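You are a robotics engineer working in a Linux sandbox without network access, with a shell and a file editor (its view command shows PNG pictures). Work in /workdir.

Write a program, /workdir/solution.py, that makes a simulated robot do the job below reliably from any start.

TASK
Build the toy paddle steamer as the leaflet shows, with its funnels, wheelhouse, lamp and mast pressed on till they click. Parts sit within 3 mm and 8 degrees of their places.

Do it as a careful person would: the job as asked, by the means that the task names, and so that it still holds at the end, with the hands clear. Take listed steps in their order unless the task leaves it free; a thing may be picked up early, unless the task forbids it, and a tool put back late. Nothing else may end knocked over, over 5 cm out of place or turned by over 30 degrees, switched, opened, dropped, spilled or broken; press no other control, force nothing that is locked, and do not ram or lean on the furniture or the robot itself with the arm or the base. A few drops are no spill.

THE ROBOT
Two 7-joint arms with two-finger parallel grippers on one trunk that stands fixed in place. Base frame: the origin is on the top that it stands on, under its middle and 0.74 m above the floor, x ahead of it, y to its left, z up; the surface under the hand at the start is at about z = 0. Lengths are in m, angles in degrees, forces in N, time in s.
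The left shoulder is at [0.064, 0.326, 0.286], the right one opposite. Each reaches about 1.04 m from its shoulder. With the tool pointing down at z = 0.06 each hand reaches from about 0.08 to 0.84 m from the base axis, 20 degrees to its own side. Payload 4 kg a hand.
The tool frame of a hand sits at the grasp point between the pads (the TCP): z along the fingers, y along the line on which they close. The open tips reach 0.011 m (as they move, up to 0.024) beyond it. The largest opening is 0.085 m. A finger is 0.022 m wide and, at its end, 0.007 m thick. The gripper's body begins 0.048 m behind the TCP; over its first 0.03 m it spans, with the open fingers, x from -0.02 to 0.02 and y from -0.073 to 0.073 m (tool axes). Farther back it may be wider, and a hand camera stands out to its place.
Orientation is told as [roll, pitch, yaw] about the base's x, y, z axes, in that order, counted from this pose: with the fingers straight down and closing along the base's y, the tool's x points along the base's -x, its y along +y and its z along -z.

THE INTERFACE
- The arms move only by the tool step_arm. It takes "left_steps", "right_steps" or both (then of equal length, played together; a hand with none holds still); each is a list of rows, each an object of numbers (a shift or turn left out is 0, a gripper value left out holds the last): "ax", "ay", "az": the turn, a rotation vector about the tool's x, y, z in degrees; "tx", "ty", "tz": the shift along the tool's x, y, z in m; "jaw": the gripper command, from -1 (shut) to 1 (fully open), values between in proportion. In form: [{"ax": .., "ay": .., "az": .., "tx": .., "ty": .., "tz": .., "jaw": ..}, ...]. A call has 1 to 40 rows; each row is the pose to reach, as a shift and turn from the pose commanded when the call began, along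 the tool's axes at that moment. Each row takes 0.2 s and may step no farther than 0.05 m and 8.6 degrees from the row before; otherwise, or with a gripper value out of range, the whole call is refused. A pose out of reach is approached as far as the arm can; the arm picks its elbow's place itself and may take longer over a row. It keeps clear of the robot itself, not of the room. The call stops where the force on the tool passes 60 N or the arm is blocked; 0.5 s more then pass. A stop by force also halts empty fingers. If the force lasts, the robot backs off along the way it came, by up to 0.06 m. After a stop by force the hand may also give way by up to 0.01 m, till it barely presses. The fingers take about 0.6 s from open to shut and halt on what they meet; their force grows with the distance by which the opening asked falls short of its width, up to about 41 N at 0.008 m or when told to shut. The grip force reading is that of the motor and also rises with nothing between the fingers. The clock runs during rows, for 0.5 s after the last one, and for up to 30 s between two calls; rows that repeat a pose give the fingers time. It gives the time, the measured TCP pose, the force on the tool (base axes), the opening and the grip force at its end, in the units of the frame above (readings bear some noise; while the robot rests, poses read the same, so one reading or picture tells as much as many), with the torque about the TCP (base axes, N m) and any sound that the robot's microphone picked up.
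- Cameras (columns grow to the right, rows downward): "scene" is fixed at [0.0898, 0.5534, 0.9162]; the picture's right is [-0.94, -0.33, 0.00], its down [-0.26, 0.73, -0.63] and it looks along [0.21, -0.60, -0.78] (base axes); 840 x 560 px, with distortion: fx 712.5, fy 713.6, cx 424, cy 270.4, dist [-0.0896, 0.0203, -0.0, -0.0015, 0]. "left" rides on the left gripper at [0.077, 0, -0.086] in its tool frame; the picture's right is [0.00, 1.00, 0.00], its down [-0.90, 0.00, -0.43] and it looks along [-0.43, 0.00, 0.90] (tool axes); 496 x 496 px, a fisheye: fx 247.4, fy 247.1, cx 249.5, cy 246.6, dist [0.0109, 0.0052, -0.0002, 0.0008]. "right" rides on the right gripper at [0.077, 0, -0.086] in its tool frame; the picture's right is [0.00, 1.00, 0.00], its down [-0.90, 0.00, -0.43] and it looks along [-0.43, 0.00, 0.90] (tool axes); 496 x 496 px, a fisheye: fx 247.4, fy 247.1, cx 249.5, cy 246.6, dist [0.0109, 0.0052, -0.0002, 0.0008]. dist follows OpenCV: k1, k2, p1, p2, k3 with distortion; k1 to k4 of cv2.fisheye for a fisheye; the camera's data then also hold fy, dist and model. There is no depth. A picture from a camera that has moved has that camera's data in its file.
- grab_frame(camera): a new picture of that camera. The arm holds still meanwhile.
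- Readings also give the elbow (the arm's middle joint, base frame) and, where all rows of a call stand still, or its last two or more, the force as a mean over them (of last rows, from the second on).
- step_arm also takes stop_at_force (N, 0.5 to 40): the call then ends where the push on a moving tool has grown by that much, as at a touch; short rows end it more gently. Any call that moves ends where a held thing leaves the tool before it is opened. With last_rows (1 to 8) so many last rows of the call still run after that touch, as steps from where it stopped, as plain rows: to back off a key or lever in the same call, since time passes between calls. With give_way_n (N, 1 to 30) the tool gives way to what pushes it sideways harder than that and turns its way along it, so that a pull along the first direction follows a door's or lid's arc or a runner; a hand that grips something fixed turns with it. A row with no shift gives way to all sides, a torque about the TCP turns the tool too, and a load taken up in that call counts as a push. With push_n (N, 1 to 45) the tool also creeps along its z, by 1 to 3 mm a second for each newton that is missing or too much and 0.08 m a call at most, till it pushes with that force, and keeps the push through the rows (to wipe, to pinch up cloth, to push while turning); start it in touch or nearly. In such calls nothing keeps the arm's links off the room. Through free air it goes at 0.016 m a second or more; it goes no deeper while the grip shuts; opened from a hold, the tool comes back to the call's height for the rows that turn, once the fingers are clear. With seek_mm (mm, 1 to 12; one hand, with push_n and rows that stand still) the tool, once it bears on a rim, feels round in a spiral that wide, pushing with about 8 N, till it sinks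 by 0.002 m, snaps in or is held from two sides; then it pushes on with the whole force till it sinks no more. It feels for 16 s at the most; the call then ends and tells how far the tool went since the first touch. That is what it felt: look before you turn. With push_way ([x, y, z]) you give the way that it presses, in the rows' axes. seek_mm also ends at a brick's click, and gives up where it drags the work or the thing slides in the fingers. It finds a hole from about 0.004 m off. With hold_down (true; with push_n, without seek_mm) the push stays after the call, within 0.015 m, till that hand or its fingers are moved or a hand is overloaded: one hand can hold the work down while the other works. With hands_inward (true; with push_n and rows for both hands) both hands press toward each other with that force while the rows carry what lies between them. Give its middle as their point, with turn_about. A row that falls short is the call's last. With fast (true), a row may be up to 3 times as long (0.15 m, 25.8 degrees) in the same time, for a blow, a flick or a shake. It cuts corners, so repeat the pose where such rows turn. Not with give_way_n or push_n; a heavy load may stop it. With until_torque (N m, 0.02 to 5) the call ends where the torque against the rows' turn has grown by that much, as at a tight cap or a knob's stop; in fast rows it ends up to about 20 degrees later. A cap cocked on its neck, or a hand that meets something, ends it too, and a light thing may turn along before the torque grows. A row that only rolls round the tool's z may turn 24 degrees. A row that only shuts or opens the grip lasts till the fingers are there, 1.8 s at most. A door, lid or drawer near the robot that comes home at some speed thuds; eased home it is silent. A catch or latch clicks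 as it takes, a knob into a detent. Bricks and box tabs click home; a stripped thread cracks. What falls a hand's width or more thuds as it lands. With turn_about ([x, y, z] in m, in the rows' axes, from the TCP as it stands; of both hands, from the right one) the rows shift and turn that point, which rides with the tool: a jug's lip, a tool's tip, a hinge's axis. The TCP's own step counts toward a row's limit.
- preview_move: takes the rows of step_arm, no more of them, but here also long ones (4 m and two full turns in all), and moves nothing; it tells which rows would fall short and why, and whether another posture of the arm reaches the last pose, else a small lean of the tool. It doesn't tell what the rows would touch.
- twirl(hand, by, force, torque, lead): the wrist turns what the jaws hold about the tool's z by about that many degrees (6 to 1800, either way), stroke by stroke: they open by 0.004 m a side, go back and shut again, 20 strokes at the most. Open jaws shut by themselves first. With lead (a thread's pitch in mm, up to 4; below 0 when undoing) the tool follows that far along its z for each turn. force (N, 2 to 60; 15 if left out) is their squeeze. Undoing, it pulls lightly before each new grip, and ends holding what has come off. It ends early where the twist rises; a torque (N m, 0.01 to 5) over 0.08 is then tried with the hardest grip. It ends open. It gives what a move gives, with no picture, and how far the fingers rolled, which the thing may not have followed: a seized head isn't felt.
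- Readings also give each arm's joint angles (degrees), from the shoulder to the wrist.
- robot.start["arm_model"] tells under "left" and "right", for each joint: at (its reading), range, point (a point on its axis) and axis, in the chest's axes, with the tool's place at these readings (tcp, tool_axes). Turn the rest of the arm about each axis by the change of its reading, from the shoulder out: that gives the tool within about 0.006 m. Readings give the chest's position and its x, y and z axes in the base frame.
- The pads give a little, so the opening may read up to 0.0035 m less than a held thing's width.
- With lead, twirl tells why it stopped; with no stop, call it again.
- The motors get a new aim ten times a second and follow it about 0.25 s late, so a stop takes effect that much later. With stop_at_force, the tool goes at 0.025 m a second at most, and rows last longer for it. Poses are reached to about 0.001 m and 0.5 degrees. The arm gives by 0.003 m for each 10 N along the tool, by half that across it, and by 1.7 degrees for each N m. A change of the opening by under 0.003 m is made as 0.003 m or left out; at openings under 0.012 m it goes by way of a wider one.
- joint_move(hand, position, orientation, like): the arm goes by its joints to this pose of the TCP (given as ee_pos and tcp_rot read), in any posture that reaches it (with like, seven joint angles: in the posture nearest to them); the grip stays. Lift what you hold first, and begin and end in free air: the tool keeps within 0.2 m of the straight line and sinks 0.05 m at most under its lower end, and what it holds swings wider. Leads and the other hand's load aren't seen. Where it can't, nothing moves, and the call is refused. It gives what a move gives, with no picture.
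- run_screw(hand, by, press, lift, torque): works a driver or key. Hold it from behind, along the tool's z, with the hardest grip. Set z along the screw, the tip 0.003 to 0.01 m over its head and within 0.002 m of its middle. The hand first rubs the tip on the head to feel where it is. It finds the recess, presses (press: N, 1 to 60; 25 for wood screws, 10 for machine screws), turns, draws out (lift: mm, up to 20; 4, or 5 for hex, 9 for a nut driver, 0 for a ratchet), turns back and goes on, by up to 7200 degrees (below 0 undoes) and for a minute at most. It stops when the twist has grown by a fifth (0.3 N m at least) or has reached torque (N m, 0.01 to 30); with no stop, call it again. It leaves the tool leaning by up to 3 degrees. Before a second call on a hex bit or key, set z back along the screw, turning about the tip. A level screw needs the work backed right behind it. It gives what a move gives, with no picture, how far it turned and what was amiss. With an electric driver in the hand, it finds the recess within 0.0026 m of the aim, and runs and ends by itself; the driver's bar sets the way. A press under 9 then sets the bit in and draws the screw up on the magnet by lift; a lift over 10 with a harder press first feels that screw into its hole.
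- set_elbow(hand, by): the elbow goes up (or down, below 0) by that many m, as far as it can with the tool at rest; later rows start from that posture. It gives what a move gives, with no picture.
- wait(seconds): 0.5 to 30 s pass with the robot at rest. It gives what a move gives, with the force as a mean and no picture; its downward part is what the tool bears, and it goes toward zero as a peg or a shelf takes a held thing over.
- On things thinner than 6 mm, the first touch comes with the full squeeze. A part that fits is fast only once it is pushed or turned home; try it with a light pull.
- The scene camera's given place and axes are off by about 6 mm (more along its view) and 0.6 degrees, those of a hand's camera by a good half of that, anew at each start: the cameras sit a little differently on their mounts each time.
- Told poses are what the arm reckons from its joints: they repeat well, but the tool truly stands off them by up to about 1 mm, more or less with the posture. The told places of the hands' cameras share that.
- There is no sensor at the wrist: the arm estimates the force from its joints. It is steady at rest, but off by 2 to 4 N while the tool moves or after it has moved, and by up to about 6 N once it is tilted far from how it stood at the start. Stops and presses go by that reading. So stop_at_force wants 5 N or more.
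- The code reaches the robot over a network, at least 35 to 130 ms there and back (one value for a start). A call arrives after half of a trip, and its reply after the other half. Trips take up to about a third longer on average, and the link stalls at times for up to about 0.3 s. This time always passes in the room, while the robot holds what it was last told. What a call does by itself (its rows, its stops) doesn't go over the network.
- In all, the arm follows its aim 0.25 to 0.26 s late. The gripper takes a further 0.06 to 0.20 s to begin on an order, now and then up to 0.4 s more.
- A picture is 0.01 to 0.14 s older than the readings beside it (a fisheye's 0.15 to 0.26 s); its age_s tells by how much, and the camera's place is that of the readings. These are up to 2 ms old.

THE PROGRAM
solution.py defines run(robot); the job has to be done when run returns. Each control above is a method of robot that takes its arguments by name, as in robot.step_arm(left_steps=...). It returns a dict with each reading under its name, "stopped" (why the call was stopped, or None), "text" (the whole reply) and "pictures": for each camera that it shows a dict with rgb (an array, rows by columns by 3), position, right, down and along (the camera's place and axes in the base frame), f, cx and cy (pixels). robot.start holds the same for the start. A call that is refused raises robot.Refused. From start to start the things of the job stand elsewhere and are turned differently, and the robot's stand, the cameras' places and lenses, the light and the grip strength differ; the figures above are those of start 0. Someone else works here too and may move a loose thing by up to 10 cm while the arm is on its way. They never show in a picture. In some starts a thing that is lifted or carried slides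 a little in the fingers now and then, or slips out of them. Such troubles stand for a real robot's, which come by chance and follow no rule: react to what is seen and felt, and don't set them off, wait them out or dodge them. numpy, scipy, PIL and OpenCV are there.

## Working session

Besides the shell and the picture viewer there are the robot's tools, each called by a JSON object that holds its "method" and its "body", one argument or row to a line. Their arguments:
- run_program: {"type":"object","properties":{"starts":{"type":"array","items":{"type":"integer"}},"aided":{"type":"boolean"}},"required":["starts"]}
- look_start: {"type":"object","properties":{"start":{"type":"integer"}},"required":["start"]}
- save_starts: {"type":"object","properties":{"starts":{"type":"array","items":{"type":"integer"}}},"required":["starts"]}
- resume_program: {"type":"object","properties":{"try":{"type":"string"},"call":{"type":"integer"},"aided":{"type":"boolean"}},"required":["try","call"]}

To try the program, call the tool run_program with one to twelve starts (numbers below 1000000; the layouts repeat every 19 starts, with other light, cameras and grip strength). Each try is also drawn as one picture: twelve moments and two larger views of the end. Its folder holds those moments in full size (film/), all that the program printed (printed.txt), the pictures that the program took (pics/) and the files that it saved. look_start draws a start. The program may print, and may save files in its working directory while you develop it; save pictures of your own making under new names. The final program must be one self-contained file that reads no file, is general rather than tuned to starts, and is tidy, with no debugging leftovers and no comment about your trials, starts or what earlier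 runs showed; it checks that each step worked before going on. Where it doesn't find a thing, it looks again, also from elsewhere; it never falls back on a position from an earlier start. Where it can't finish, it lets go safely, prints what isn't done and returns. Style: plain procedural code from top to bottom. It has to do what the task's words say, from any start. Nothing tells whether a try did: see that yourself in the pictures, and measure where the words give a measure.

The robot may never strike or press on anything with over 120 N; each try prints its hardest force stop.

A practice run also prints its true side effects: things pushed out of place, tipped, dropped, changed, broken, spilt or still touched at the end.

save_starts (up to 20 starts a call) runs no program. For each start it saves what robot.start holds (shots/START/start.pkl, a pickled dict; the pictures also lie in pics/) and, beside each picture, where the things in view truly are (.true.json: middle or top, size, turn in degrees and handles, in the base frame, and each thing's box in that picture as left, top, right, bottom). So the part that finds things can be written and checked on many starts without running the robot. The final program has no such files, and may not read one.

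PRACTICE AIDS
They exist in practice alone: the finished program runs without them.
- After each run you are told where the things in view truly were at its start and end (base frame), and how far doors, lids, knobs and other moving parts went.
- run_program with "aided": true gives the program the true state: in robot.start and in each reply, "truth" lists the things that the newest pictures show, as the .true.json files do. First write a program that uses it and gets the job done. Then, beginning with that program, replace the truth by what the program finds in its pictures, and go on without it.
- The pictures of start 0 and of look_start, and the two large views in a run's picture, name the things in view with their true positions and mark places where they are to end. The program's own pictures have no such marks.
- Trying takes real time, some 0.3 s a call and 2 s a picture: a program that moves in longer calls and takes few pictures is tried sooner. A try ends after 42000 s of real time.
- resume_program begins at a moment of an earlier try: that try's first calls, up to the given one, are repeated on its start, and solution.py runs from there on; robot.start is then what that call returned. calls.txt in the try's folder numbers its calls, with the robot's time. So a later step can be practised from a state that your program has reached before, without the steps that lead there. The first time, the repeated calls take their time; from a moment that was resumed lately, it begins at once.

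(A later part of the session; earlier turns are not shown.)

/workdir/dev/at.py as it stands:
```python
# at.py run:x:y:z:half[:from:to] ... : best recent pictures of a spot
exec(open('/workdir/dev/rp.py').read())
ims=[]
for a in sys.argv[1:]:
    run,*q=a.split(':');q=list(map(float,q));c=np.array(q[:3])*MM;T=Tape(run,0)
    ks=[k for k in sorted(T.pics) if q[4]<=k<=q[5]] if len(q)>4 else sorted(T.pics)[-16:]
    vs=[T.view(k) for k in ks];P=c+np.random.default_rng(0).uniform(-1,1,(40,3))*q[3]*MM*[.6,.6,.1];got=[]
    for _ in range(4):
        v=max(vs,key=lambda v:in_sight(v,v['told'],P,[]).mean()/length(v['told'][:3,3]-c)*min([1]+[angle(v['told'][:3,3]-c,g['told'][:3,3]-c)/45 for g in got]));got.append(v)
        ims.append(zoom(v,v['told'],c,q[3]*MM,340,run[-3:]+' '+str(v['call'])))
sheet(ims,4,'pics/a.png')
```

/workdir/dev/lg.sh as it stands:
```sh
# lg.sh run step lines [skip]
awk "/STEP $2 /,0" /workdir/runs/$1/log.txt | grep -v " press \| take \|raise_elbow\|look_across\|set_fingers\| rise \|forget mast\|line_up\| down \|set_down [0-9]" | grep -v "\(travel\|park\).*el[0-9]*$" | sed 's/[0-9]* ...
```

View /workdir/pics/a.png

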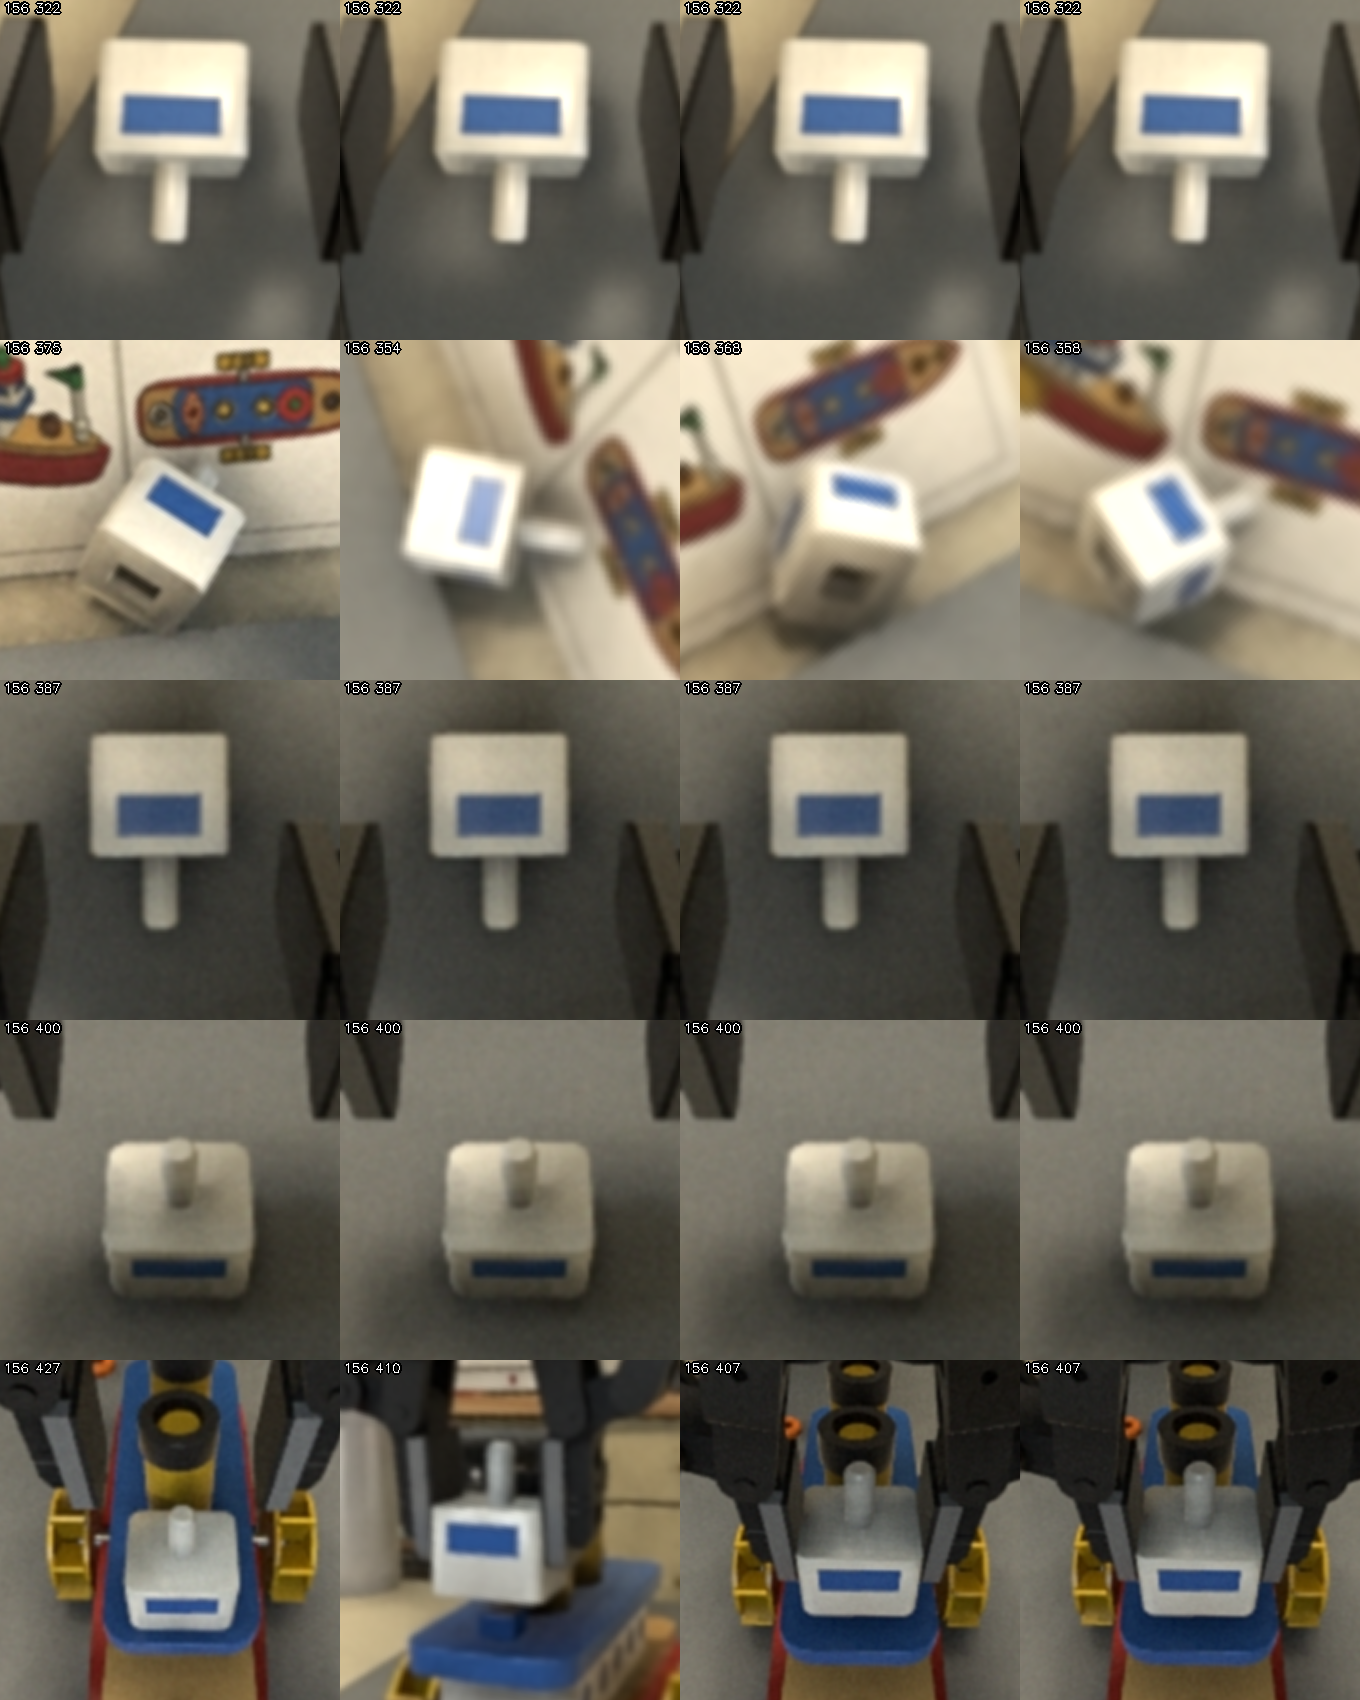

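```bash
cd /workdir && bash dev/lg.sh 039_start150 4 400 | grep -v None | cut -c1-150 | head -120
```

```text
STEP 4 upper deck call 167 MB 306
 plan upper deck (3.82, 'right', 66, 15, 15) 1.2s
 close 170 True 0.95 [ 283.3 -321.3 17.5] moved [-0.8 1.4 0. ] [0. 0. 0.1]
 plan upper deck (3.33, 'right', 66, 15, 15) 0.6s
 !DROP upper deck [ 332. -229.1 141.5]
 179 r let_go 4 [ 333.1 -227.8 207.4] F [-1. -1. -1.] w70.7
 !forget upper deck
 !survey_again
 found 62s upper deck 1.10 [ 293 -258 17] 180
 !forget funnel top
 found 73s funnel top 0.77 [ 446 -350 15] 177; mast 0.54 [ 405 -281 50] 0
 plan upper deck (1.45, 'right', 66, 15, 15) 0.8s
 close 219 True 1.04 [ 293.3 -257.9 17.4] moved [ 0.5 0.1 -0. ] [-0. 0. 0.]
 plan upper deck (0.97, 'right', 66, 15, 15) 0.8s
 !set_down upper deck
 228 r let_go 4 [ 300.1 -296.7 85.3] F [-1. 1. -1.] w59.3
 plan upper deck (0.73, 'right', 66, 14, 15) 0.9s
 close 231 True 1.06 [ 275.3 -310.8 17.6] moved [ 0.7 -0.5 -0.9] [-0.7 0.9 0.4]
 plan upper deck (0.66, 'right', 66, 15, 15) 0.8s
 !set_down upper deck
 239 r let_go 4 [ 278.9 -310.3 85.9] F [ 0. 0. -0.] w58.8
 plan upper deck (0.67, 'right', 66, 14, 15) 0.7s
 close 242 True 0.92 [ 276.1 -310.5 16.8] moved [-0.3 -0.3 0. ] [0. 0. 0.1]
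 plan upper deck (0.66, 'right', 66, 14, 15) 0.8s
 !set_down upper deck
 250 r let_go 4 [ 279. -310.7 85.3] F [ 2. 1. -1.] w58.8
 plan upper deck (0.68, 'right', 66, 14, 15) 0.8s
 close 253 True 1.08 [ 275. -310.8 17.5] moved [ 0.1 -0.5 -0.9] [ 1.5 -0.5 179.9]
 plan upper deck (0.61, 'right', 66, 15, 15) 1.0s
 !set_down upper deck
 261 r let_go 4 [ 280. -310.2 85.7] F [-2. 2. -0.] w58.8
 close 265 True 1.0 [ 275.9 -310.5 17.2] moved [ 1.1 0. -0.4] [ 1.7 -0.1 179.9]
 !draw_out upper deck
 268 l draw_out 18 [ 276.1 -310.5 49.9] F [ 0. -1. 4.] w0.0 {'stopped': 'stopped in row 18 (left hand): the force on the tool changed by as much as wa
 269 l draw_out 15 [ 237.3 -300.5 49.7] F [4. 0. 5.] w0.0
 !forget upper deck
 !survey_again
 found 14s upper deck 1.01 [ 276 -311 17] 180
 found 69s mast 0.56 [ 405 -281 50] 0
 plan upper deck (1.09, 'right', 66, 15, 15) 1.0s
 close 310 True 1.09 [ 275.8 -310.5 17.4] moved [-0.4 -0.7 0. ] [ 0. 0. -0.]
 plan upper deck (0.6, 'right', 66, 15, 15) 0.9s
 !set_down upper deck
 318 r let_go 4 [ 278.4 -310.2 86.1] F [ 1. 1. -1.] w58.8
 plan upper deck (0.63, 'right', 66, 16, 15) 1.2s
 close 321 True 1.07 [ 275.4 -310.7 17.5] moved [-0.3 0.4 -0.8] [-0.1 0.9 0. ]
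 plan upper deck (0.62, 'right', 66, 15, 15) 1.1s
 !set_down upper deck
 329 r let_go 4 [ 278.7 -310.5 85.8] F [1. 0. 0.] w58.8
 plan upper deck (0.63, 'right', 66, 16, 15) 0.9s
 close 332 True 1.08 [ 274.9 -311.2 17.7] moved [-0.3 0.8 -0.9] [ -1.6 0.3 -180. ]
 plan upper deck (0.62, 'right', 66, 15, 15) 0.9s
 !set_down upper deck
 340 r let_go 4 [ 278.5 -310.2 85.2] F [0. 1. 0.] w58.8
 plan upper deck (0.7, 'right', 66, 14, 15) 0.8s
 close 343 True 1.02 [ 275.7 -310.4 17.5] moved [-0.5 -0.3 -0.7] [-0.3 1.2 0. ]
 plan upper deck (0.62, 'right', 66, 15, 15) 0.8s
 !set_down upper deck
 351 r let_go 4 [ 279. -310.6 85.4] F [ 0. 0. -0.] w58.8
 close 355 True 0.93 [ 275.6 -310.5 16.8] moved [-0.1 -0.4 0. ] [-1.7 0.4 -0.1]
 !draw_out upper deck
 358 l draw_out 18 [ 274.4 -309.9 49.8] F [1. 1. 2.] w0.0 {'stopped': 'stopped in row 18 (left hand): the force on the tool changed by as much as was 
 359 l draw_out 15 [ 235.6 -300.1 49.6] F [4. 0. 3.] w0.0
 !forget upper deck
 !survey_again
 found 11s upper deck 1.02 [ 276 -311 17] 179
 found 66s mast 0.64 [ 405 -281 50] 0
 plan upper deck (1.15, 'right', 66, 14, 15) 0.9s
 close 400 True 0.94 [ 275.8 -310.6 16.8] moved [-0.2 0.7 -0. ] [0. 0. 0.3]
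 plan upper deck (0.65, 'right', 66, 14, 15) 0.9s
 !set_down upper deck
 408 r let_go 4 [ 279.3 -310.3 86. ] F [-0. 0. -0.] w58.8
 plan upper deck (0.68, 'right', 66, 14, 15) 0.9s
 close 411 True 1.08 [ 274.8 -310.4 17.5] moved [ 0. -0. -0.8] [ 1.4 0.2 179.9]
 plan upper deck (0.61, 'right', 66, 15, 15) 0.9s
 !set_down upper deck
 419 r let_go 4 [ 278.7 -309.9 85.9] F [1. 1. 1.] w58.8
 plan upper deck (0.62, 'right', 66, 16, 15) 0.9s
 close 422 True 1.08 [ 274.1 -310. 17.5] moved [-1.3 -0.5 -0.7] [ 1.4 -0. 180. ]
 plan upper deck (0.63, 'right', 66, 15, 15) 1.0s
 !set_down upper deck
 430 r let_go 4 [ 278.9 -310.9 86.1] F [ 1. -1. -0.] w58.8
 plan upper deck (0.66, 'right', 66, 14, 15) 0.9s
 close 433 True 0.97 [ 274.7 -310.9 16.8] moved [ 0.6 -0.3 -0. ] [0. 0. 0.1]
 plan upper deck (0.66, 'right', 66, 14, 15) 0.9s
 !set_down upper deck
 441 r let_go 4 [ 279.6 -309.7 85.6] F [-1. 0. 1.] w58.8
 close 445 True 0.93 [ 275. -310.4 16.8] moved [ 0.4 0.2 -0. ] [0. 0. 0.1]
 !draw_out upper deck
 448 l draw_out 18 [ 276.6 -309.7 49.8] F [3. 1. 2.] w0.0 {'stopped': 'stopped in row 18 (left hand): the force on the tool changed by as much as was 
 449 l draw_out 15 [ 238. -299.9 49.7] F [ 4. -0. 3.] w0.0
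 !forget upper deck
 !survey_again
 found 64s upper deck 1.08 [ 275 -311 17] 180
 found 75s mast 0.67 [ 405 -281 50] 0
 plan upper deck (1.11, 'right', 66, 15, 15) 0.9s
 close 490 True 1.06 [ 275.2 -310.3 17.3] moved [ 0.2 0.8 -0. ] [0. 0. 0.2]
 plan upper deck (0.62, 'right', 66, 15, 15) 0.9s
 !set_down upper deck
 498 r let_go 4 [ 279.1 -310.5 84.6] F [ 1. 1. -1.] w58.8
 plan upper deck (0.66, 'right', 66, 14, 15) 1.1s
 close 501 True 1.06 [ 275.4 -310.9 17.5] moved [ 0. -0.4 -0.7] [ -1.4 -0.5 -179.9]
 plan upper deck (0.61, 'right', 66, 15, 15) 1.3s
 !set_down upper deck
 509 r let_go 4 [ 279.7 -310.4 85.6] F [ 0. 1. -1.] w58.8
 plan upper deck (0.62, 'right', 66, 16, 15) 0.9s
 close 512 True 1.08 [ 274.9 -310.2 17.5] moved [-0.3 -0.3 -0.7] [-0.1 0.8 -0. ]
 plan upper deck (0.62, 'right', 66, 15, 15) 1.1s
 !set_down upper deck
 520 r let_go 4 [ 279.3 -310.6 86.2] F [-1. 1. -1.] w58.8
 plan upper deck (0.63, 'right', 66, 16, 15) 0.9s
 close 523 True 1.07 [ 275. -310.9 17.4] moved [-0.1 0.7 -0.6] [-0.3 0.7 0. ]
 plan upper deck (0.62, 'right', 66, 15, 15) 1.0s
 !set_down upper deck
 531 r let_go 4 [ 279.7 -310. 85.8] F [ 0. 0. -0.] w58.8
STEP 0 hull call 531 MB 334
 axle offset 0.5 537
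```

```bash
cd /workdir && cat src/70*
```

```text
# ---------------------------------------------------------------- room to move

NO_OFFSET = np.zeros((1, 3))


def clearance(pose, opening, offsets, cloud, enough=12 * MM):
    """The gap between a hand and a cloud of points, for each offset of the hand along its own axes."""
    points, gaps = apply(inverse(pose), cloud), np.full(len(offsets), enough)
    lows, highs = hand_boxes(opening)
    below, above = offsets.min(0) - enough, offsets.max(0) + enough
    points = points[((points > lows.min(0) + below) & (points < highs.max(0) + above)).all(1)]
    for low, high in zip(lows, highs):
        near = points[((points > low + below) & (points < high + above)).all(1)]
        if len(near):
            near = near[::1 + len(near) // 600] - offsets[:, None]
            gaps = np.minimum(gaps, length(np.maximum(low - near, near - high).clip(0)).min(1))
    return gaps


def arm_balls(hand, pose, opening=OPEN, elbow=None):
    """Balls (middle and radius) that fill an arm from its finger tips to its shoulder."""
    _, usual_elbow, wrist = posture(hand, pose)
    pad = opening / 2 / MM
    half = [(0, pad + 5, 0, 25), (0, pad + 10, -40, 30), (0, 35, -75, 44), (0, 0, -120, 52), (-44, 0, -105, 30),
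            (80, 0, -98, 31), (53, 25, -158, 38)]
    balls = np.array([(x, side * y, z, radius) for x, y, z, radius in half for side in (1, -1)]) * MM
    joints = [apply(pose, -0.16 * Z), wrist, usual_elbow if elbow is None else elbow, shoulder_of(hand)]
    links = np.vstack([np.linspace(a, b, 10) for a, b in zip(joints, joints[1:])])
    return np.c_[np.vstack([apply(pose, balls[:, :3]), links]), np.r_[balls[:, 3], np.full(len(links), 0.05)]]


def apart(balls, others):
    return (length(balls[:, None, :3] - others[:, :3]) - balls[:, 3:] - others[:, 3]).min()


def parking(hand, last_joint, bearing):
    return from_polar(hand, (bearing * SIDE[hand], 0.35, 0.24, 0, 0, np.clip(-SIDE[hand] * last_joint, -120, 120)))


@lru_cache(maxsize=None)
def parked_arm(hand):
    return arm_balls(hand, parking(hand, 0, FAR_OUT))


def strain(hand, pose, room=12 * MM, leniency=0):
    """How awkward a tool pose is for an arm: infinitely, if it cannot take it and leave the other arm some room."""
    tilt = angle(pose[:3, 2], -Z)
    if tilt > 84 + 2 * leniency:
        return np.inf
    joints, _, wrist = posture(hand, pose)
    off_pole = length(np.linspace(shoulder_of(hand), wrist, 20)[:, :2]).min()
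    off_shoulder = length(np.maximum(wrist - shoulder_of(hand), [-1, -1, 0]))
    spare = leniency + np.array([150 - abs(joints[0]), min(143 - joints[3], 180 * (off_shoulder - 0.243)),
                                 joints[3] - 22, 115 - abs(joints[4]), joints[5] - 14, 114 - joints[5],
                                 160 - abs(joints[6]), 150 * (off_pole - 0.055)])
    if spare.min() > 0 and min(SIDE[hand] * wrist[1], SIDE[hand] * pose[1, 3]) < -0.12:
        spare = np.r_[spare, leniency + 300 * (apart(arm_balls(hand, pose), parked_arm(OTHER[hand])) - room)]
    if spare.min() < 0:
        return np.inf
    return (np.sum((1 - spare / 15).clip(0) ** 2) + 0.5 * (tilt / 45) ** 2 + 0.2 * (joints[6] / 160) ** 2
            + 4 * length(pose[:2, 3] - shoulder_of(hand)[:2]) ** 3 + 25 * min(0, SIDE[hand] * wrist[1]) ** 2)


# ---------------------------------------------------------------- choosing grasps

def holds(kind):
    """Where two pads can hold a part: middle, turn from closing along y, width, half length and half height."""
    plain, across, faces = np.eye(4), turn(Z, 90), turn(X, 90)
    buoy = [((0, 0, 4.5), plain, 27.4, 0, 1.5)]
    table = {
        "axle": [((0, 51, 13), plain, 18, 11, 11)],
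        "main deck": [((x, 0, DECK / 2), plain, 58, 11, DECK / 2) for x in (-85, -55, 10, 46, 56)]
        + [((x, 0, DECK / 2), faces, DECK, 11, 29) for x in (-55, 0, 56)],
        "saloon": [((x, 0, SALOON / 2), plain, 46, 11, SALOON / 2) for x in (0, 20, 40)]
        + [((0, 0, SALOON / 2), faces, SALOON, 11, 23)],
        "upper deck": [((x, 0, UPPER / 2), plain, 54, 11, UPPER / 2) for x in (-50, -25, 0, 25, 50)]
        + [((0, 0, UPPER / 2), faces, UPPER, 11, 27)],
        "funnel": [((0, 0, 18), plain, 23.6, 0, 18), ((0, 0, 22.3), faces, 44.7, 6, 6)],
        "funnel top": [((0, 0, 6), plain, 25.4, 0, 6), ((0, 0, 6), faces, 12, 11, 11)],
        "wheelhouse": [((0, 0, 13), plain, 34, 11, 13), ((0, 0, 13), across, 30, 13, 13)],
        "roof": [((0, 0, 4.5), plain, 39.4, 0, 4.5)],
        "lifeboat": [((0, 0, 6.5), plain, 49.6, 1.3, 6.5), ((0, 0, 6.5), across, 22, 11, 6.5),
                     ((0, 0, 6.5), faces, 13, 10, 10)],
        "lamp": [((0, 0, 6.8), plain, 15.8, 0, 6.8), ((0, 0, 9.8), faces, 19.6, 4, 4)],
        "orange ring": buoy,
        "white ring": buoy,
        "barrel": [((0, 0, 10), plain, 20.4, 0, 2.5), ((0, 0, 10), faces, 20, 7, 7)],
        "mast": [((0, 0, 41), plain, 10, 0, 17)],
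        "flag": [((0, 0, 10), turn(Z, yaw), 13.6, 0, 10) for yaw in (0, 18, -18)]
        + [((0, 0, 10), turn(Z, yaw), 13.6, 6, 10) for yaw in (64, -64)] + [((0, 0, 10), faces, 20, 5, 5)]}
    return [(shift(np.multiply(middle, MM)) @ way @ turn(Z, about), *sizes) for middle, way, *sizes in table[kind]
            for about in ((0,) if kind in ROUND and way is plain else (0, 180))]


@lru_cache(maxsize=None)
def grasps(kind):
    """Tool poses in a part's frame. Each has offsets across its pads, and what a poor hold costs at each."""
    found = []
    for hold, width, half_length, half_height in holds(kind):
        by_faces = abs(hold[2, 1]) > 0.5
        patch = np.array([(x * half_length, 0, z * half_height)
                          for x in np.linspace(-0.8, 0.8, 5) for z in np.linspace(-0.95, 0.95, 20)])
        depths = np.arange(2 - half_height / 2, half_height + 5, max(0.5, half_height / 9))
        offsets = np.array([(x, 0, depth) for x in np.arange(-15, 15.1, 1.5) for depth in depths])
        for tilt in np.arange(0, 1 if kind == "axle" or (by_faces and kind in ROUND) else 360, 7.5):
            x, _, z = (apply(inverse(turn(Y, tilt) @ DOWN), patch) - offsets[:, None]).transpose(2, 0, 1)
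            touch = (-z / 3).clip(0, 1) * ((11 - abs(x)) / 2).clip(0, 1) * (z > -24)
            held = 2 * half_height * touch.mean(1) + 1e-9
            costs = (6 / held + 0.03 * abs(np.sum(touch * x, 1)) / (touch.sum(1) + 1e-9)
                     + 0.05 * (-z.min(1) - 16).clip(0) + 15 * abs(hold[0, 3]) + by_faces)
            pose = hold @ turn(Y, tilt) @ DOWN @ shift(0, 0, -tip_reach(width * MM))
            sound = costs < costs.min() + 2
            toward_palm = np.max((hold[:2, 3] - shape_of(kind)["corners"][:, :2]) @ unit(pose[:2, 2]))
            if toward_palm < 50 * MM or not 0.1 < pose[2, 2] < 0.94:
                found.append({"pose": pose, "width": width * MM, "offsets": offsets[sound] * MM, "costs": costs[sound]})
    least = min(grasp["costs"].min() for grasp in found)
    return [dict(grasp, costs=grasp["costs"] - least) for grasp in found]


def site_of(cell, thing, poses):
    """What surrounds a part at these poses: its level, and all else as a cloud of points, overhangs walled in."""
    shape, others = shape_of(thing["kind"]), [other for other in cell["things"] if other is not thing]
    centre, level = apply(poses[0], shape["middle"]), apply(poses[0], shape["corners"])[:, 2].min()
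    if lean_of(dict(thing, pose=poses[0])) > 12:
        level = max(level - 30 * MM, floor_under(cell, centre))
    walls = [apply(shift(-drop * MM * Z) @ other["pose"], shape_of("upper deck")["points"])
             for other in others if other["kind"] == "upper deck" for drop in (12, 24)]
    cloud = np.vstack([cloud_of(others + [cell["board"]])] + walls)
    aside, radius = length((cloud - centre)[:, :2]), shape["radius"] + 30 * MM
    return {"poses": poses, "centre": centre, "level": level, "radius": radius,
            "cloud": cloud[(aside < 0.45) & ((aside > radius) | (cloud[:, 2] > level + MM))]}


def screened(site, pose):
    """Whether something would stand between the hand's camera and the part, with both a little above the site."""
    eye, line = apply(pose, LENS) + 12 * MM * Z, site["centre"] - apply(pose, LENS)
    points = site["cloud"][site["cloud"][:, 2] > site["centre"][2] + 12 * MM] - eye
    along = (points @ line / (line @ line)).clip(0, 1)
    return (length(points - along[:, None] * line) < 5 * MM).any()


def crowding(cell, site, pose, width, offsets, play):
    """What it costs to have the fingers here, opened by some play on each side, for each offset of the hand."""
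    corners = apply(pose, hand_points(width, 1.0)[None] + offsets[:, None])
    near = length((corners - site["centre"])[..., :2]) < site["radius"]
    under = (corners[..., 2] - np.maximum(floor_under(cell, corners, 2 * MM), site["level"] * near)).min(1) / MM
    costs, free = np.full(len(offsets), np.inf), under > 0.7
    if free.any():
        around = clearance(pose, width + 2 * play, offsets[free], site["cloud"]) / MM
        costs[free] = np.where(around > 0.5, 0.6 / under[free] ** 2 + 2 / (around + 1e-9) - 1 / 6, np.inf)
        costs += 1.5 * screened(site, pose)
    return costs


def best_ends(cell, site, grasp, ranked, plays, budget):
    """For each offset of a grasp, the cheapest of the ranked tool poses at a site: its cost, pose and play."""
    costs, choices = np.full(len(grasp["offsets"]), np.inf), {}
    for awkward, pose in ranked:
        if awkward > budget:
            break
        for play in plays:
            here = (awkward + crowding(cell, site, pose, grasp["width"], grasp["offsets"], play)
                    + 100 * (plays[0] - play))
            choices.update({i: (pose, play) for i in np.flatnonzero(here < costs)})
            costs = np.minimum(costs, here)
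    return costs, choices


def plan_move(cell, thing, start, goals, budget):
    """The best way to take a part from a pose and set it at one of the goal poses, or None."""
    kind = thing["kind"]
    sites = site_of(cell, thing, [start @ same for same in symmetries(kind)]), site_of(cell, thing, goals)
    options, best = [], None
    for hand in HANDS:
        for grasp in grasps(kind):
            picks, places = ([(strain(hand, pose, room * MM) + 2 * failed_at(cell, hand, pose), pose)
                              for pose in site["poses"] @ grasp["pose"]] for site, room in zip(sites, (12, 55)))
            picks = [(cost + reluctance(cell, hand, pose), pose) for cost, pose in picks if cost < budget]
            ends = [sorted(ranked, key=lambda entry: entry[0]) for ranked in (picks, places)]
            if picks:
                options.append((grasp["costs"].min() + ends[0][0][0] + ends[1][0][0], hand, grasp, ends))
    for least, hand, grasp, ends in sorted(options, key=lambda option: option[0]):
        if least > budget:
            break
        (pick_costs, picks), (place_costs, _) = (
            best_ends(cell, site, grasp, ranked, plays, ranked[0][0] + budget - least)
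            for site, ranked, plays in zip(sites, ends, ((6 * MM, RELEASE), (RELEASE,))))
        costs = grasp["costs"] + pick_costs + place_costs
        own_gaps = clearance(grasp["pose"], grasp["width"] + 4 * MM, grasp["offsets"], shape_of(kind)["cloud"], MM)
        costs[own_gaps < MM] = np.inf
        i = costs.argmin()
        if costs[i] < budget:
            budget, (pick, play) = 0.85 * costs[i] - 0.05, picks[i]
            best = {"hand": hand, "width": grasp["width"], "opening": grasp["width"] + 2 * play,
                    "pick": pick @ shift(grasp["offsets"][i])}
    return best


def failed_at(cell, hand, pose):
    """About how often a hand has failed at a pose like this one."""
    failures = [gap(pose, failed) for which, failed in cell["failures"] if which == hand]
    return sum(max(0, 1 - degrees / 50) for metres, degrees in failures if metres < 0.04)


def reluctance(cell, hand, pose):
    """Rather stay with the way that a hand is already poised than change it."""
    distance, turned = gap(pose_of(cell, hand), pose)
    return 0.5 if distance > 0.12 else min(turned / 60, 0.5)


def free_spot(cell, thing, obstacles, attitudes_there):
    """A place on the board with room round it for a hand and for a part in one of these attitudes."""
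    grid = np.array(list(product(range(-BOARD[0], BOARD[0], 10), range(-BOARD[1], BOARD[1], 10), [BOARD[2]]))) * MM
    spots, cloud = apply(cell["board"]["pose"], grid), shape_of(thing["kind"])["cloud"]
    gaps, rooms = gap_map(obstacles, 0), []
    for attitude in attitudes_there:
        points = spots[:, None] + apply(attitude, cloud[::1 + len(cloud) // 150])
        to_edge = np.multiply(BOARD[:2], MM) - abs(apply(inverse(cell["board"]["pose"]), points)[..., :2])
        rooms.append(np.minimum(gaps[map_cells(points)], to_edge.min(2)).min(1))
    merit = np.max(rooms, 0).clip(None, 70 * MM) - 0.05 * length(spots - centre_of(thing))
    return spots[np.argmax(merit - 0.2 * abs(spots[:, 0] - 0.36) - (np.max(rooms, 0) < 8 * MM))]


def handy_lies(cell, thing):
    """Groups of poses at a free spot, by how near they bring a part to being fitted.

    It is upright; or lies with its top to the far arm; or stands on an edge, ready to be laid over; or is overturned.
    """
    kind, shape = thing["kind"], shape_of(thing["kind"])
    obstacles = without(cell, thing)["things"] + [{"kind": "axle", "pose": place_of(cell, 1)}]
    yaws = [turn(Z, yaw) for yaw in range(0, attitudes(kind)[0][1], 30)]
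    spot = free_spot(cell, thing, obstacles, [yaw @ shift(-shape["middle"]) for yaw in yaws])
    bearing = heading(shoulder_of("right" if spot[1] > 0 else "left") - spot)
    heights = height_map(obstacles, 6 * MM)

    def with_room(turns):
        poses = [rest(cell, kind, shift(spot) @ attitude @ shift(-shape["middle"])) for attitude in turns]
        return [pose @ same for pose in poses if not heights[map_cells(apply(pose, shape["cloud"]))].any()
                for same in symmetries(kind)]

    others = [attitude for attitude, _, _ in attitudes(kind)[1:]]
    tips = [nudge(np.r_[0 * Z, np.radians(size) * np.cross(Z, way)], way * np.max(shape["corners"] @ way))
            for way, size in [(Y, 45), (-Y, 45)] + list(product((X, -X), (55, 70))) * (kind in DECKS)]
    groups = (with_room(yaws),
              with_room(turn(Z, bearing + aside - heading(attitude[:3, 2])) @ attitude for attitude in others
                        if abs(attitude[2, 2]) < 0.5 and kind != "saloon" for aside in (-15, 0, 15)),
              [pose @ tip for pose in with_room(yaws) for tip in tips if kind in FLAT],
              with_room(yaw @ attitude for attitude in others if attitude[2, 2] < -0.5 for yaw in yaws))
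    return [group for group in groups if group]


def best_release(cell, thing, goals):
    """The tool pose that sets a held part at one of the goal poses most easily, and its cost."""
    hand, site = thing["hand"], site_of(cell, thing, goals)
    poses = [goal @ inverse(thing["pose"]) @ pose_of(cell, hand) for goal in goals]
    costs = [strain(hand, pose, 50 * MM, 3) + 6 * failed_at(cell, hand, pose)
             + min(crowding(cell, site, pose, thing["width"], NO_OFFSET, RELEASE)[0],
                   15 + crowding(cell, site, shift(3 * MM * Z) @ pose, thing["width"], NO_OFFSET, 0)[0])
             for pose in poses]
    return poses[np.argmin(costs)], min(costs)
```

```bash
cd /workdir && for r in 151:2 159:2 157:8; do echo "=== $r"; bash dev/lg.sh 039_start${r%:*} ${r#*:} 400 | grep -v None | cut -c1-170 | head -60; done
```

```text
=== 151:2
STEP 2 main deck call 61 MB 258
 plan main deck (4.19, 'right', 70, 0, 0) 5.9s
 close 66 True 0.85 [410.1 94.5 25. ] moved [-80.3 4.5 -0. ] [ -0. -0. -179.9]
 plan main deck (4.0, 'left', 70, 0, 0) 3.8s
 close 70 True 1.06 [409.9 56.7 25. ] moved [0.9 0.1 0. ] [ 0. 0. 180.]
 plan main deck (3.52, 'left', 70, 0, 0) 3.8s
 !DROP main deck [359.2 11.4 196.8]
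 77 l travel 1 [359.8 86. 202.2] F [ 0. -1. 1.] w69.9 {'heard': 'thud'}
 79 l let_go 4 [359.7 85.5 252. ] F [ 1. -1. 1.] w75.1
 !forget main deck
 !survey_again
 !turned main deck [ 0. 0. 10.] [180. -0. -0.]
 found 190s main deck 0.95 [368 5 72] 23
 !forget barrel
 !forget funnel top
 found 125s barrel 0.68 [ 373 -409 10] 90; funnel top 0.75 [ 500 -399 6] 0; mast 0.76 [ 405 -281 50] 0
 plan main deck (7.42, 'right', 70, 17, 8) 4.7s
 !way main deck [-19.4 22.4 95.5]
 close 120 True 1.12 [367.4 4.9 72.2] moved [-0. -0.4 0.1] [ 0.1 -0. 0. ]
 plan main deck (7.44, 'right', 70, 17, 8) 4.5s
 !way main deck [-19.5 22.5 95.5]
 held True 1.01 m 0.59 hull [-0.1 -0.2 -0. ] [-0. 0. -0.1] slid [ 0.8 0.4 -0.4] [-0.2 -0.3 0.1] off [-0.8 0.4 78.3] [ 0.2 -0.2 0. ]
 short 58.2
 held True 1.16 m 0.54 hull [-0.1 0.4 0. ] [-0. 0. 0.1] slid [0. 0.2 0. ] [-0.1 -0.8 -0. ] off [ 0.7 -0.4 77.7] [-0. -0.6 -0.1]
 short 28.7
 held True 0.99 m 0.61 hull [-1. 0.1 -0. ] [0. 0. 0.3] slid [-0.1 -0. -2.5] [ -0.2 -17.6 0. ] off [ -1.6 0.9 108.5] [ 0.1 -17.3 0.2]
 !set_down main deck
 !way main deck [-19.6 21.8 95.6]
 158 r let_go 4 [372.9 124.1 90.9] F [ 1. -2. 2.] w63.2
 !survey_again
 !forget main deck
 found 150s main deck 1.07 [367 5 73] 25
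 !forget barrel
 !forget funnel top
 found 115s barrel 0.77 [ 374 -408 10] 90; funnel top 0.78 [ 500 -398 6] 0; mast 0.78 [ 405 -280 50] 0
 plan main deck (7.5, 'left', 70, 44, 22) 4.9s
 !way main deck [-12.5 68.9 71.3]
 close 199 True 1.15 [366.2 5.9 73.3] moved [-1.1 -0.9 0.7] [ 0. -0. -0.]
 plan main deck (7.45, 'right', 70, 25, 0) 4.8s
 !way main deck [-20.3 36.2 91. ]
 close 203 True 1.07 [366.7 4. 73.3] moved [ 1.7 0.7 -0.8] [0. 0. 0.1]
 plan main deck (5.37, 'left', 70, 44, 23) 5.7s
 !way main deck [-12.5 68.9 71.3]
 close 207 True 1.14 [366.7 6.4 73.3] moved [-2.2 -0.2 0.9] [-0. -0. -0.1]
 plan main deck (7.38, 'right', 70, 19, 8) 4.6s
 !way main deck [-22.2 23.8 94.6]
 close 211 True 1.1 [366.5 5. 73.2] moved [ 1.3 -0. -0.5] [0. 0. 0.1]
 plan main deck (5.38, 'left', 70, 44, 23) 5.3s
 !way main deck [-12.5 68.9 71.4]
 close 215 True 1.14 [366.3 5.6 73.2] moved [-0.6 -0.3 0.3] [-0. -0. -0.1]
 plan main deck (7.47, 'right', 70, 25, 0) 4.5s
 !way main deck [-20.3 36.2 91. ]
 plan main deck (7.47, 'right', 70, 25, 0) 4.4s
 !way main deck [-20.3 36.2 91. ]
 close 219 True 1.08 [366.5 3.9 73.2] moved [ 1.6 0.3 -0.7] [0. 0. 0.]
 plan main deck (5.41, 'left', 70, 44, 23) 5.9s
 !way main deck [-12.5 68.9 71.3]
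 close 223 True 1.14 [366.2 5.9 73.2] moved [-1.8 -0.4 0.8] [-0. -0. -0.1]
 plan main deck (7.45, 'right', 70, 25, 0) 4.6s
 !way main deck [-20.3 36.2 91. ]
=== 159:2
STEP 2 main deck call 111 MB 261
 plan main deck (4.45, 'right', 70, 0, 0) 7.2s
 close 116 True 1.08 [455.2 -24.3 25. ] moved [-0.2 -0.7 0. ] [ 0. -0. 0.]
 plan main deck (3.97, 'right', 70, 0, 0) 5.6s
 !DROP main deck [374.5 -22.6 196.4]
 124 r let_go 4 [374.5 -53.9 251.9] F [ 0. -1. -1.] w75.2
 !forget main deck
 !survey_again
 found 199s main deck 1.00 [394 -31 58] 151
 found 0s 
 close 166 True 1.1 [393.6 -31.4 57.7] moved [0.3 0.4 0.3] [-0.2 0.1 -0. ]
 !draw_out main deck
 168 r draw_out 18 [393.3 -30.8 105.1] F [ 0. -1. 0.] w0.0
 169 r draw_out 15 [432.1 -41.8 104.2] F [-1. -0. -1.] w0.0
 !forget main deck
 !survey_again
 found 126s main deck 1.10 [394 -32 57] 153
 found 47s mast 0.80 [ 456 -281 50] 0
 close 212 True 1.12 [393.2 -32. 57. ] moved [ 0.2 0.5 -0.1] [-0.4 0.2 -0.1]
 !draw_out main deck
 214 r draw_out 18 [393.6 -32. 104.4] F [ 1. 0. -1.] w0.0
 215 r draw_out 15 [373.8 -66.6 103.4] F [0. 0. 0.] w0.0
 !forget main deck
 !survey_again
 found 253s main deck 1.07 [394 -32 56] 153
 found 0s 
 close 258 True 1.12 [393.3 -32. 57. ] moved [-0. -0.1 -1.2] [ 0.3 -0.1 0.1]
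 !draw_out main deck
 260 r draw_out 18 [393. -32.3 103.9] F [-0. 0. 0.] w0.0
 261 r draw_out 15 [372.6 -67.5 102.6] F [-0. -0. -0.] w0.0
 !forget main deck
 !survey_again
 found 216s main deck 0.90 [393 -31 54] 163
 !forget funnel top
 found 24s funnel top 0.76 [ 633 -312 18] 0
 plan main deck (5.23, 'left', 22, 82, 36) 3.6s
 !way main deck [95.4 -2.3 30. ]
 !forget main deck
 close 303 False 0.9 [393.5 -31. 54.2] moved [-0. 0. 0.] [-0. 0. -0.]
 !survey_again
 found 228s main deck 1.09 [394 -32 57] 152
 !forget funnel top
 found 69s funnel top 0.88 [321 285 15] 0; mast 0.80 [ 455 -281 50] 0
 close 346 True 1.11 [393.5 -31.8 57.1] moved [0. 0.3 0.2] [-0.5 0.1 -0.1]
 !draw_out main deck
 348 r draw_out 18 [393.4 -31. 103.6] F [-0. -1. 0.] w0.0
 349 r draw_out 15 [364.9 -59.1 103.2] F [ 0. -0. 0.] w0.0
 !forget main deck
 !survey_again
 found 263s main deck 1.10 [394 -32 57] 153
 !forget funnel top
 found 10s funnel top 0.80 [321 285 15] 0
 close 392 True 1.11 [393.1 -31.8 56.9] moved [ 0.1 0.6 -0.4] [-0.3 0.1 -0. ]
 !draw_out main deck
 394 r draw_out 18 [393.2 -32.7 103.6] F [-1. -1. -0.] w0.0
 395 r draw_out 15 [365.4 -61.3 102.5] F [-0. -1. 0.] w0.0
 !forget main deck
=== 157:8
STEP 8 funnel top call 340 MB 321
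 plan funnel top (2.02, 'right', 37, 0, 0) 7.2s
 close 343 True 0.61 [ 518. -264.5 6. ] moved [ 0.6 0.2 -0. ] [-0. -0. -0.]
 plan funnel top (1.57, 'right', 37, 0, 0) 4.3s
 !DROP funnel top [351.4 -52.4 163.1]
 353 r let_go 4 [352.8 -51.4 234.4] F [ 0. -0. -1.] w42.9
 !forget funnel top
 !survey_again
 found 0s 
 found 87s mast 0.71 [ 404 -280 50] 0
 !survey_again
 found 0s 
 found 92s funnel top 0.55 [757 315 -12] 151; mast 0.72 [ 404 -280 50] 0
 !forget funnel top
 close 433 False 0.55 [756.5 315.3 -12. ] moved [0. 0. 0.] [-0. -0. -0.]
 !survey_again
 found 0s 
 !forget flag
 found 147s flag 0.75 [ 378 -400 10] 0; mast 0.70 [ 404 -280 50] 0
 !survey_again
 found 0s 
 !forget flag
 found 150s flag 0.73 [ 378 -400 10] 0; mast 0.58 [ 404 -280 50] 0
 !survey_again
 found 0s 
 !forget flag
 found 141s flag 0.78 [ 378 -400 10] 0; mast 0.72 [ 404 -280 50] 0
 !survey_again
 found 0s 
 !forget flag
 found 148s flag 0.79 [ 378 -400 10] 0; funnel top 0.54 [754 314 -11] 147; mast 0.75 [ 404 -280 50] 0
 !forget funnel top
 close 588 False 0.54 [753.9 314.5 -11.5] moved [0. 0. 0.] [ 0. -0. 0.]
STEP 0 hull call 588 MB 354
 axle offset 0.3 594
```

```bash
cd /workdir && export OMP_NUM_THREADS=1 && python dev/at.py 039_start151:360:0:70:160:80:121 039_start159:380:-30:57:160:125:167 039_start157:349:-64:21:60:354:432 && bash dev/lg.sh 039_start151 2 900 | grep -v None | grep -v "way main\|plan main\|close " | cut -c1-170 | tail -n +28 | head -70
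```

```text
(no output)
```

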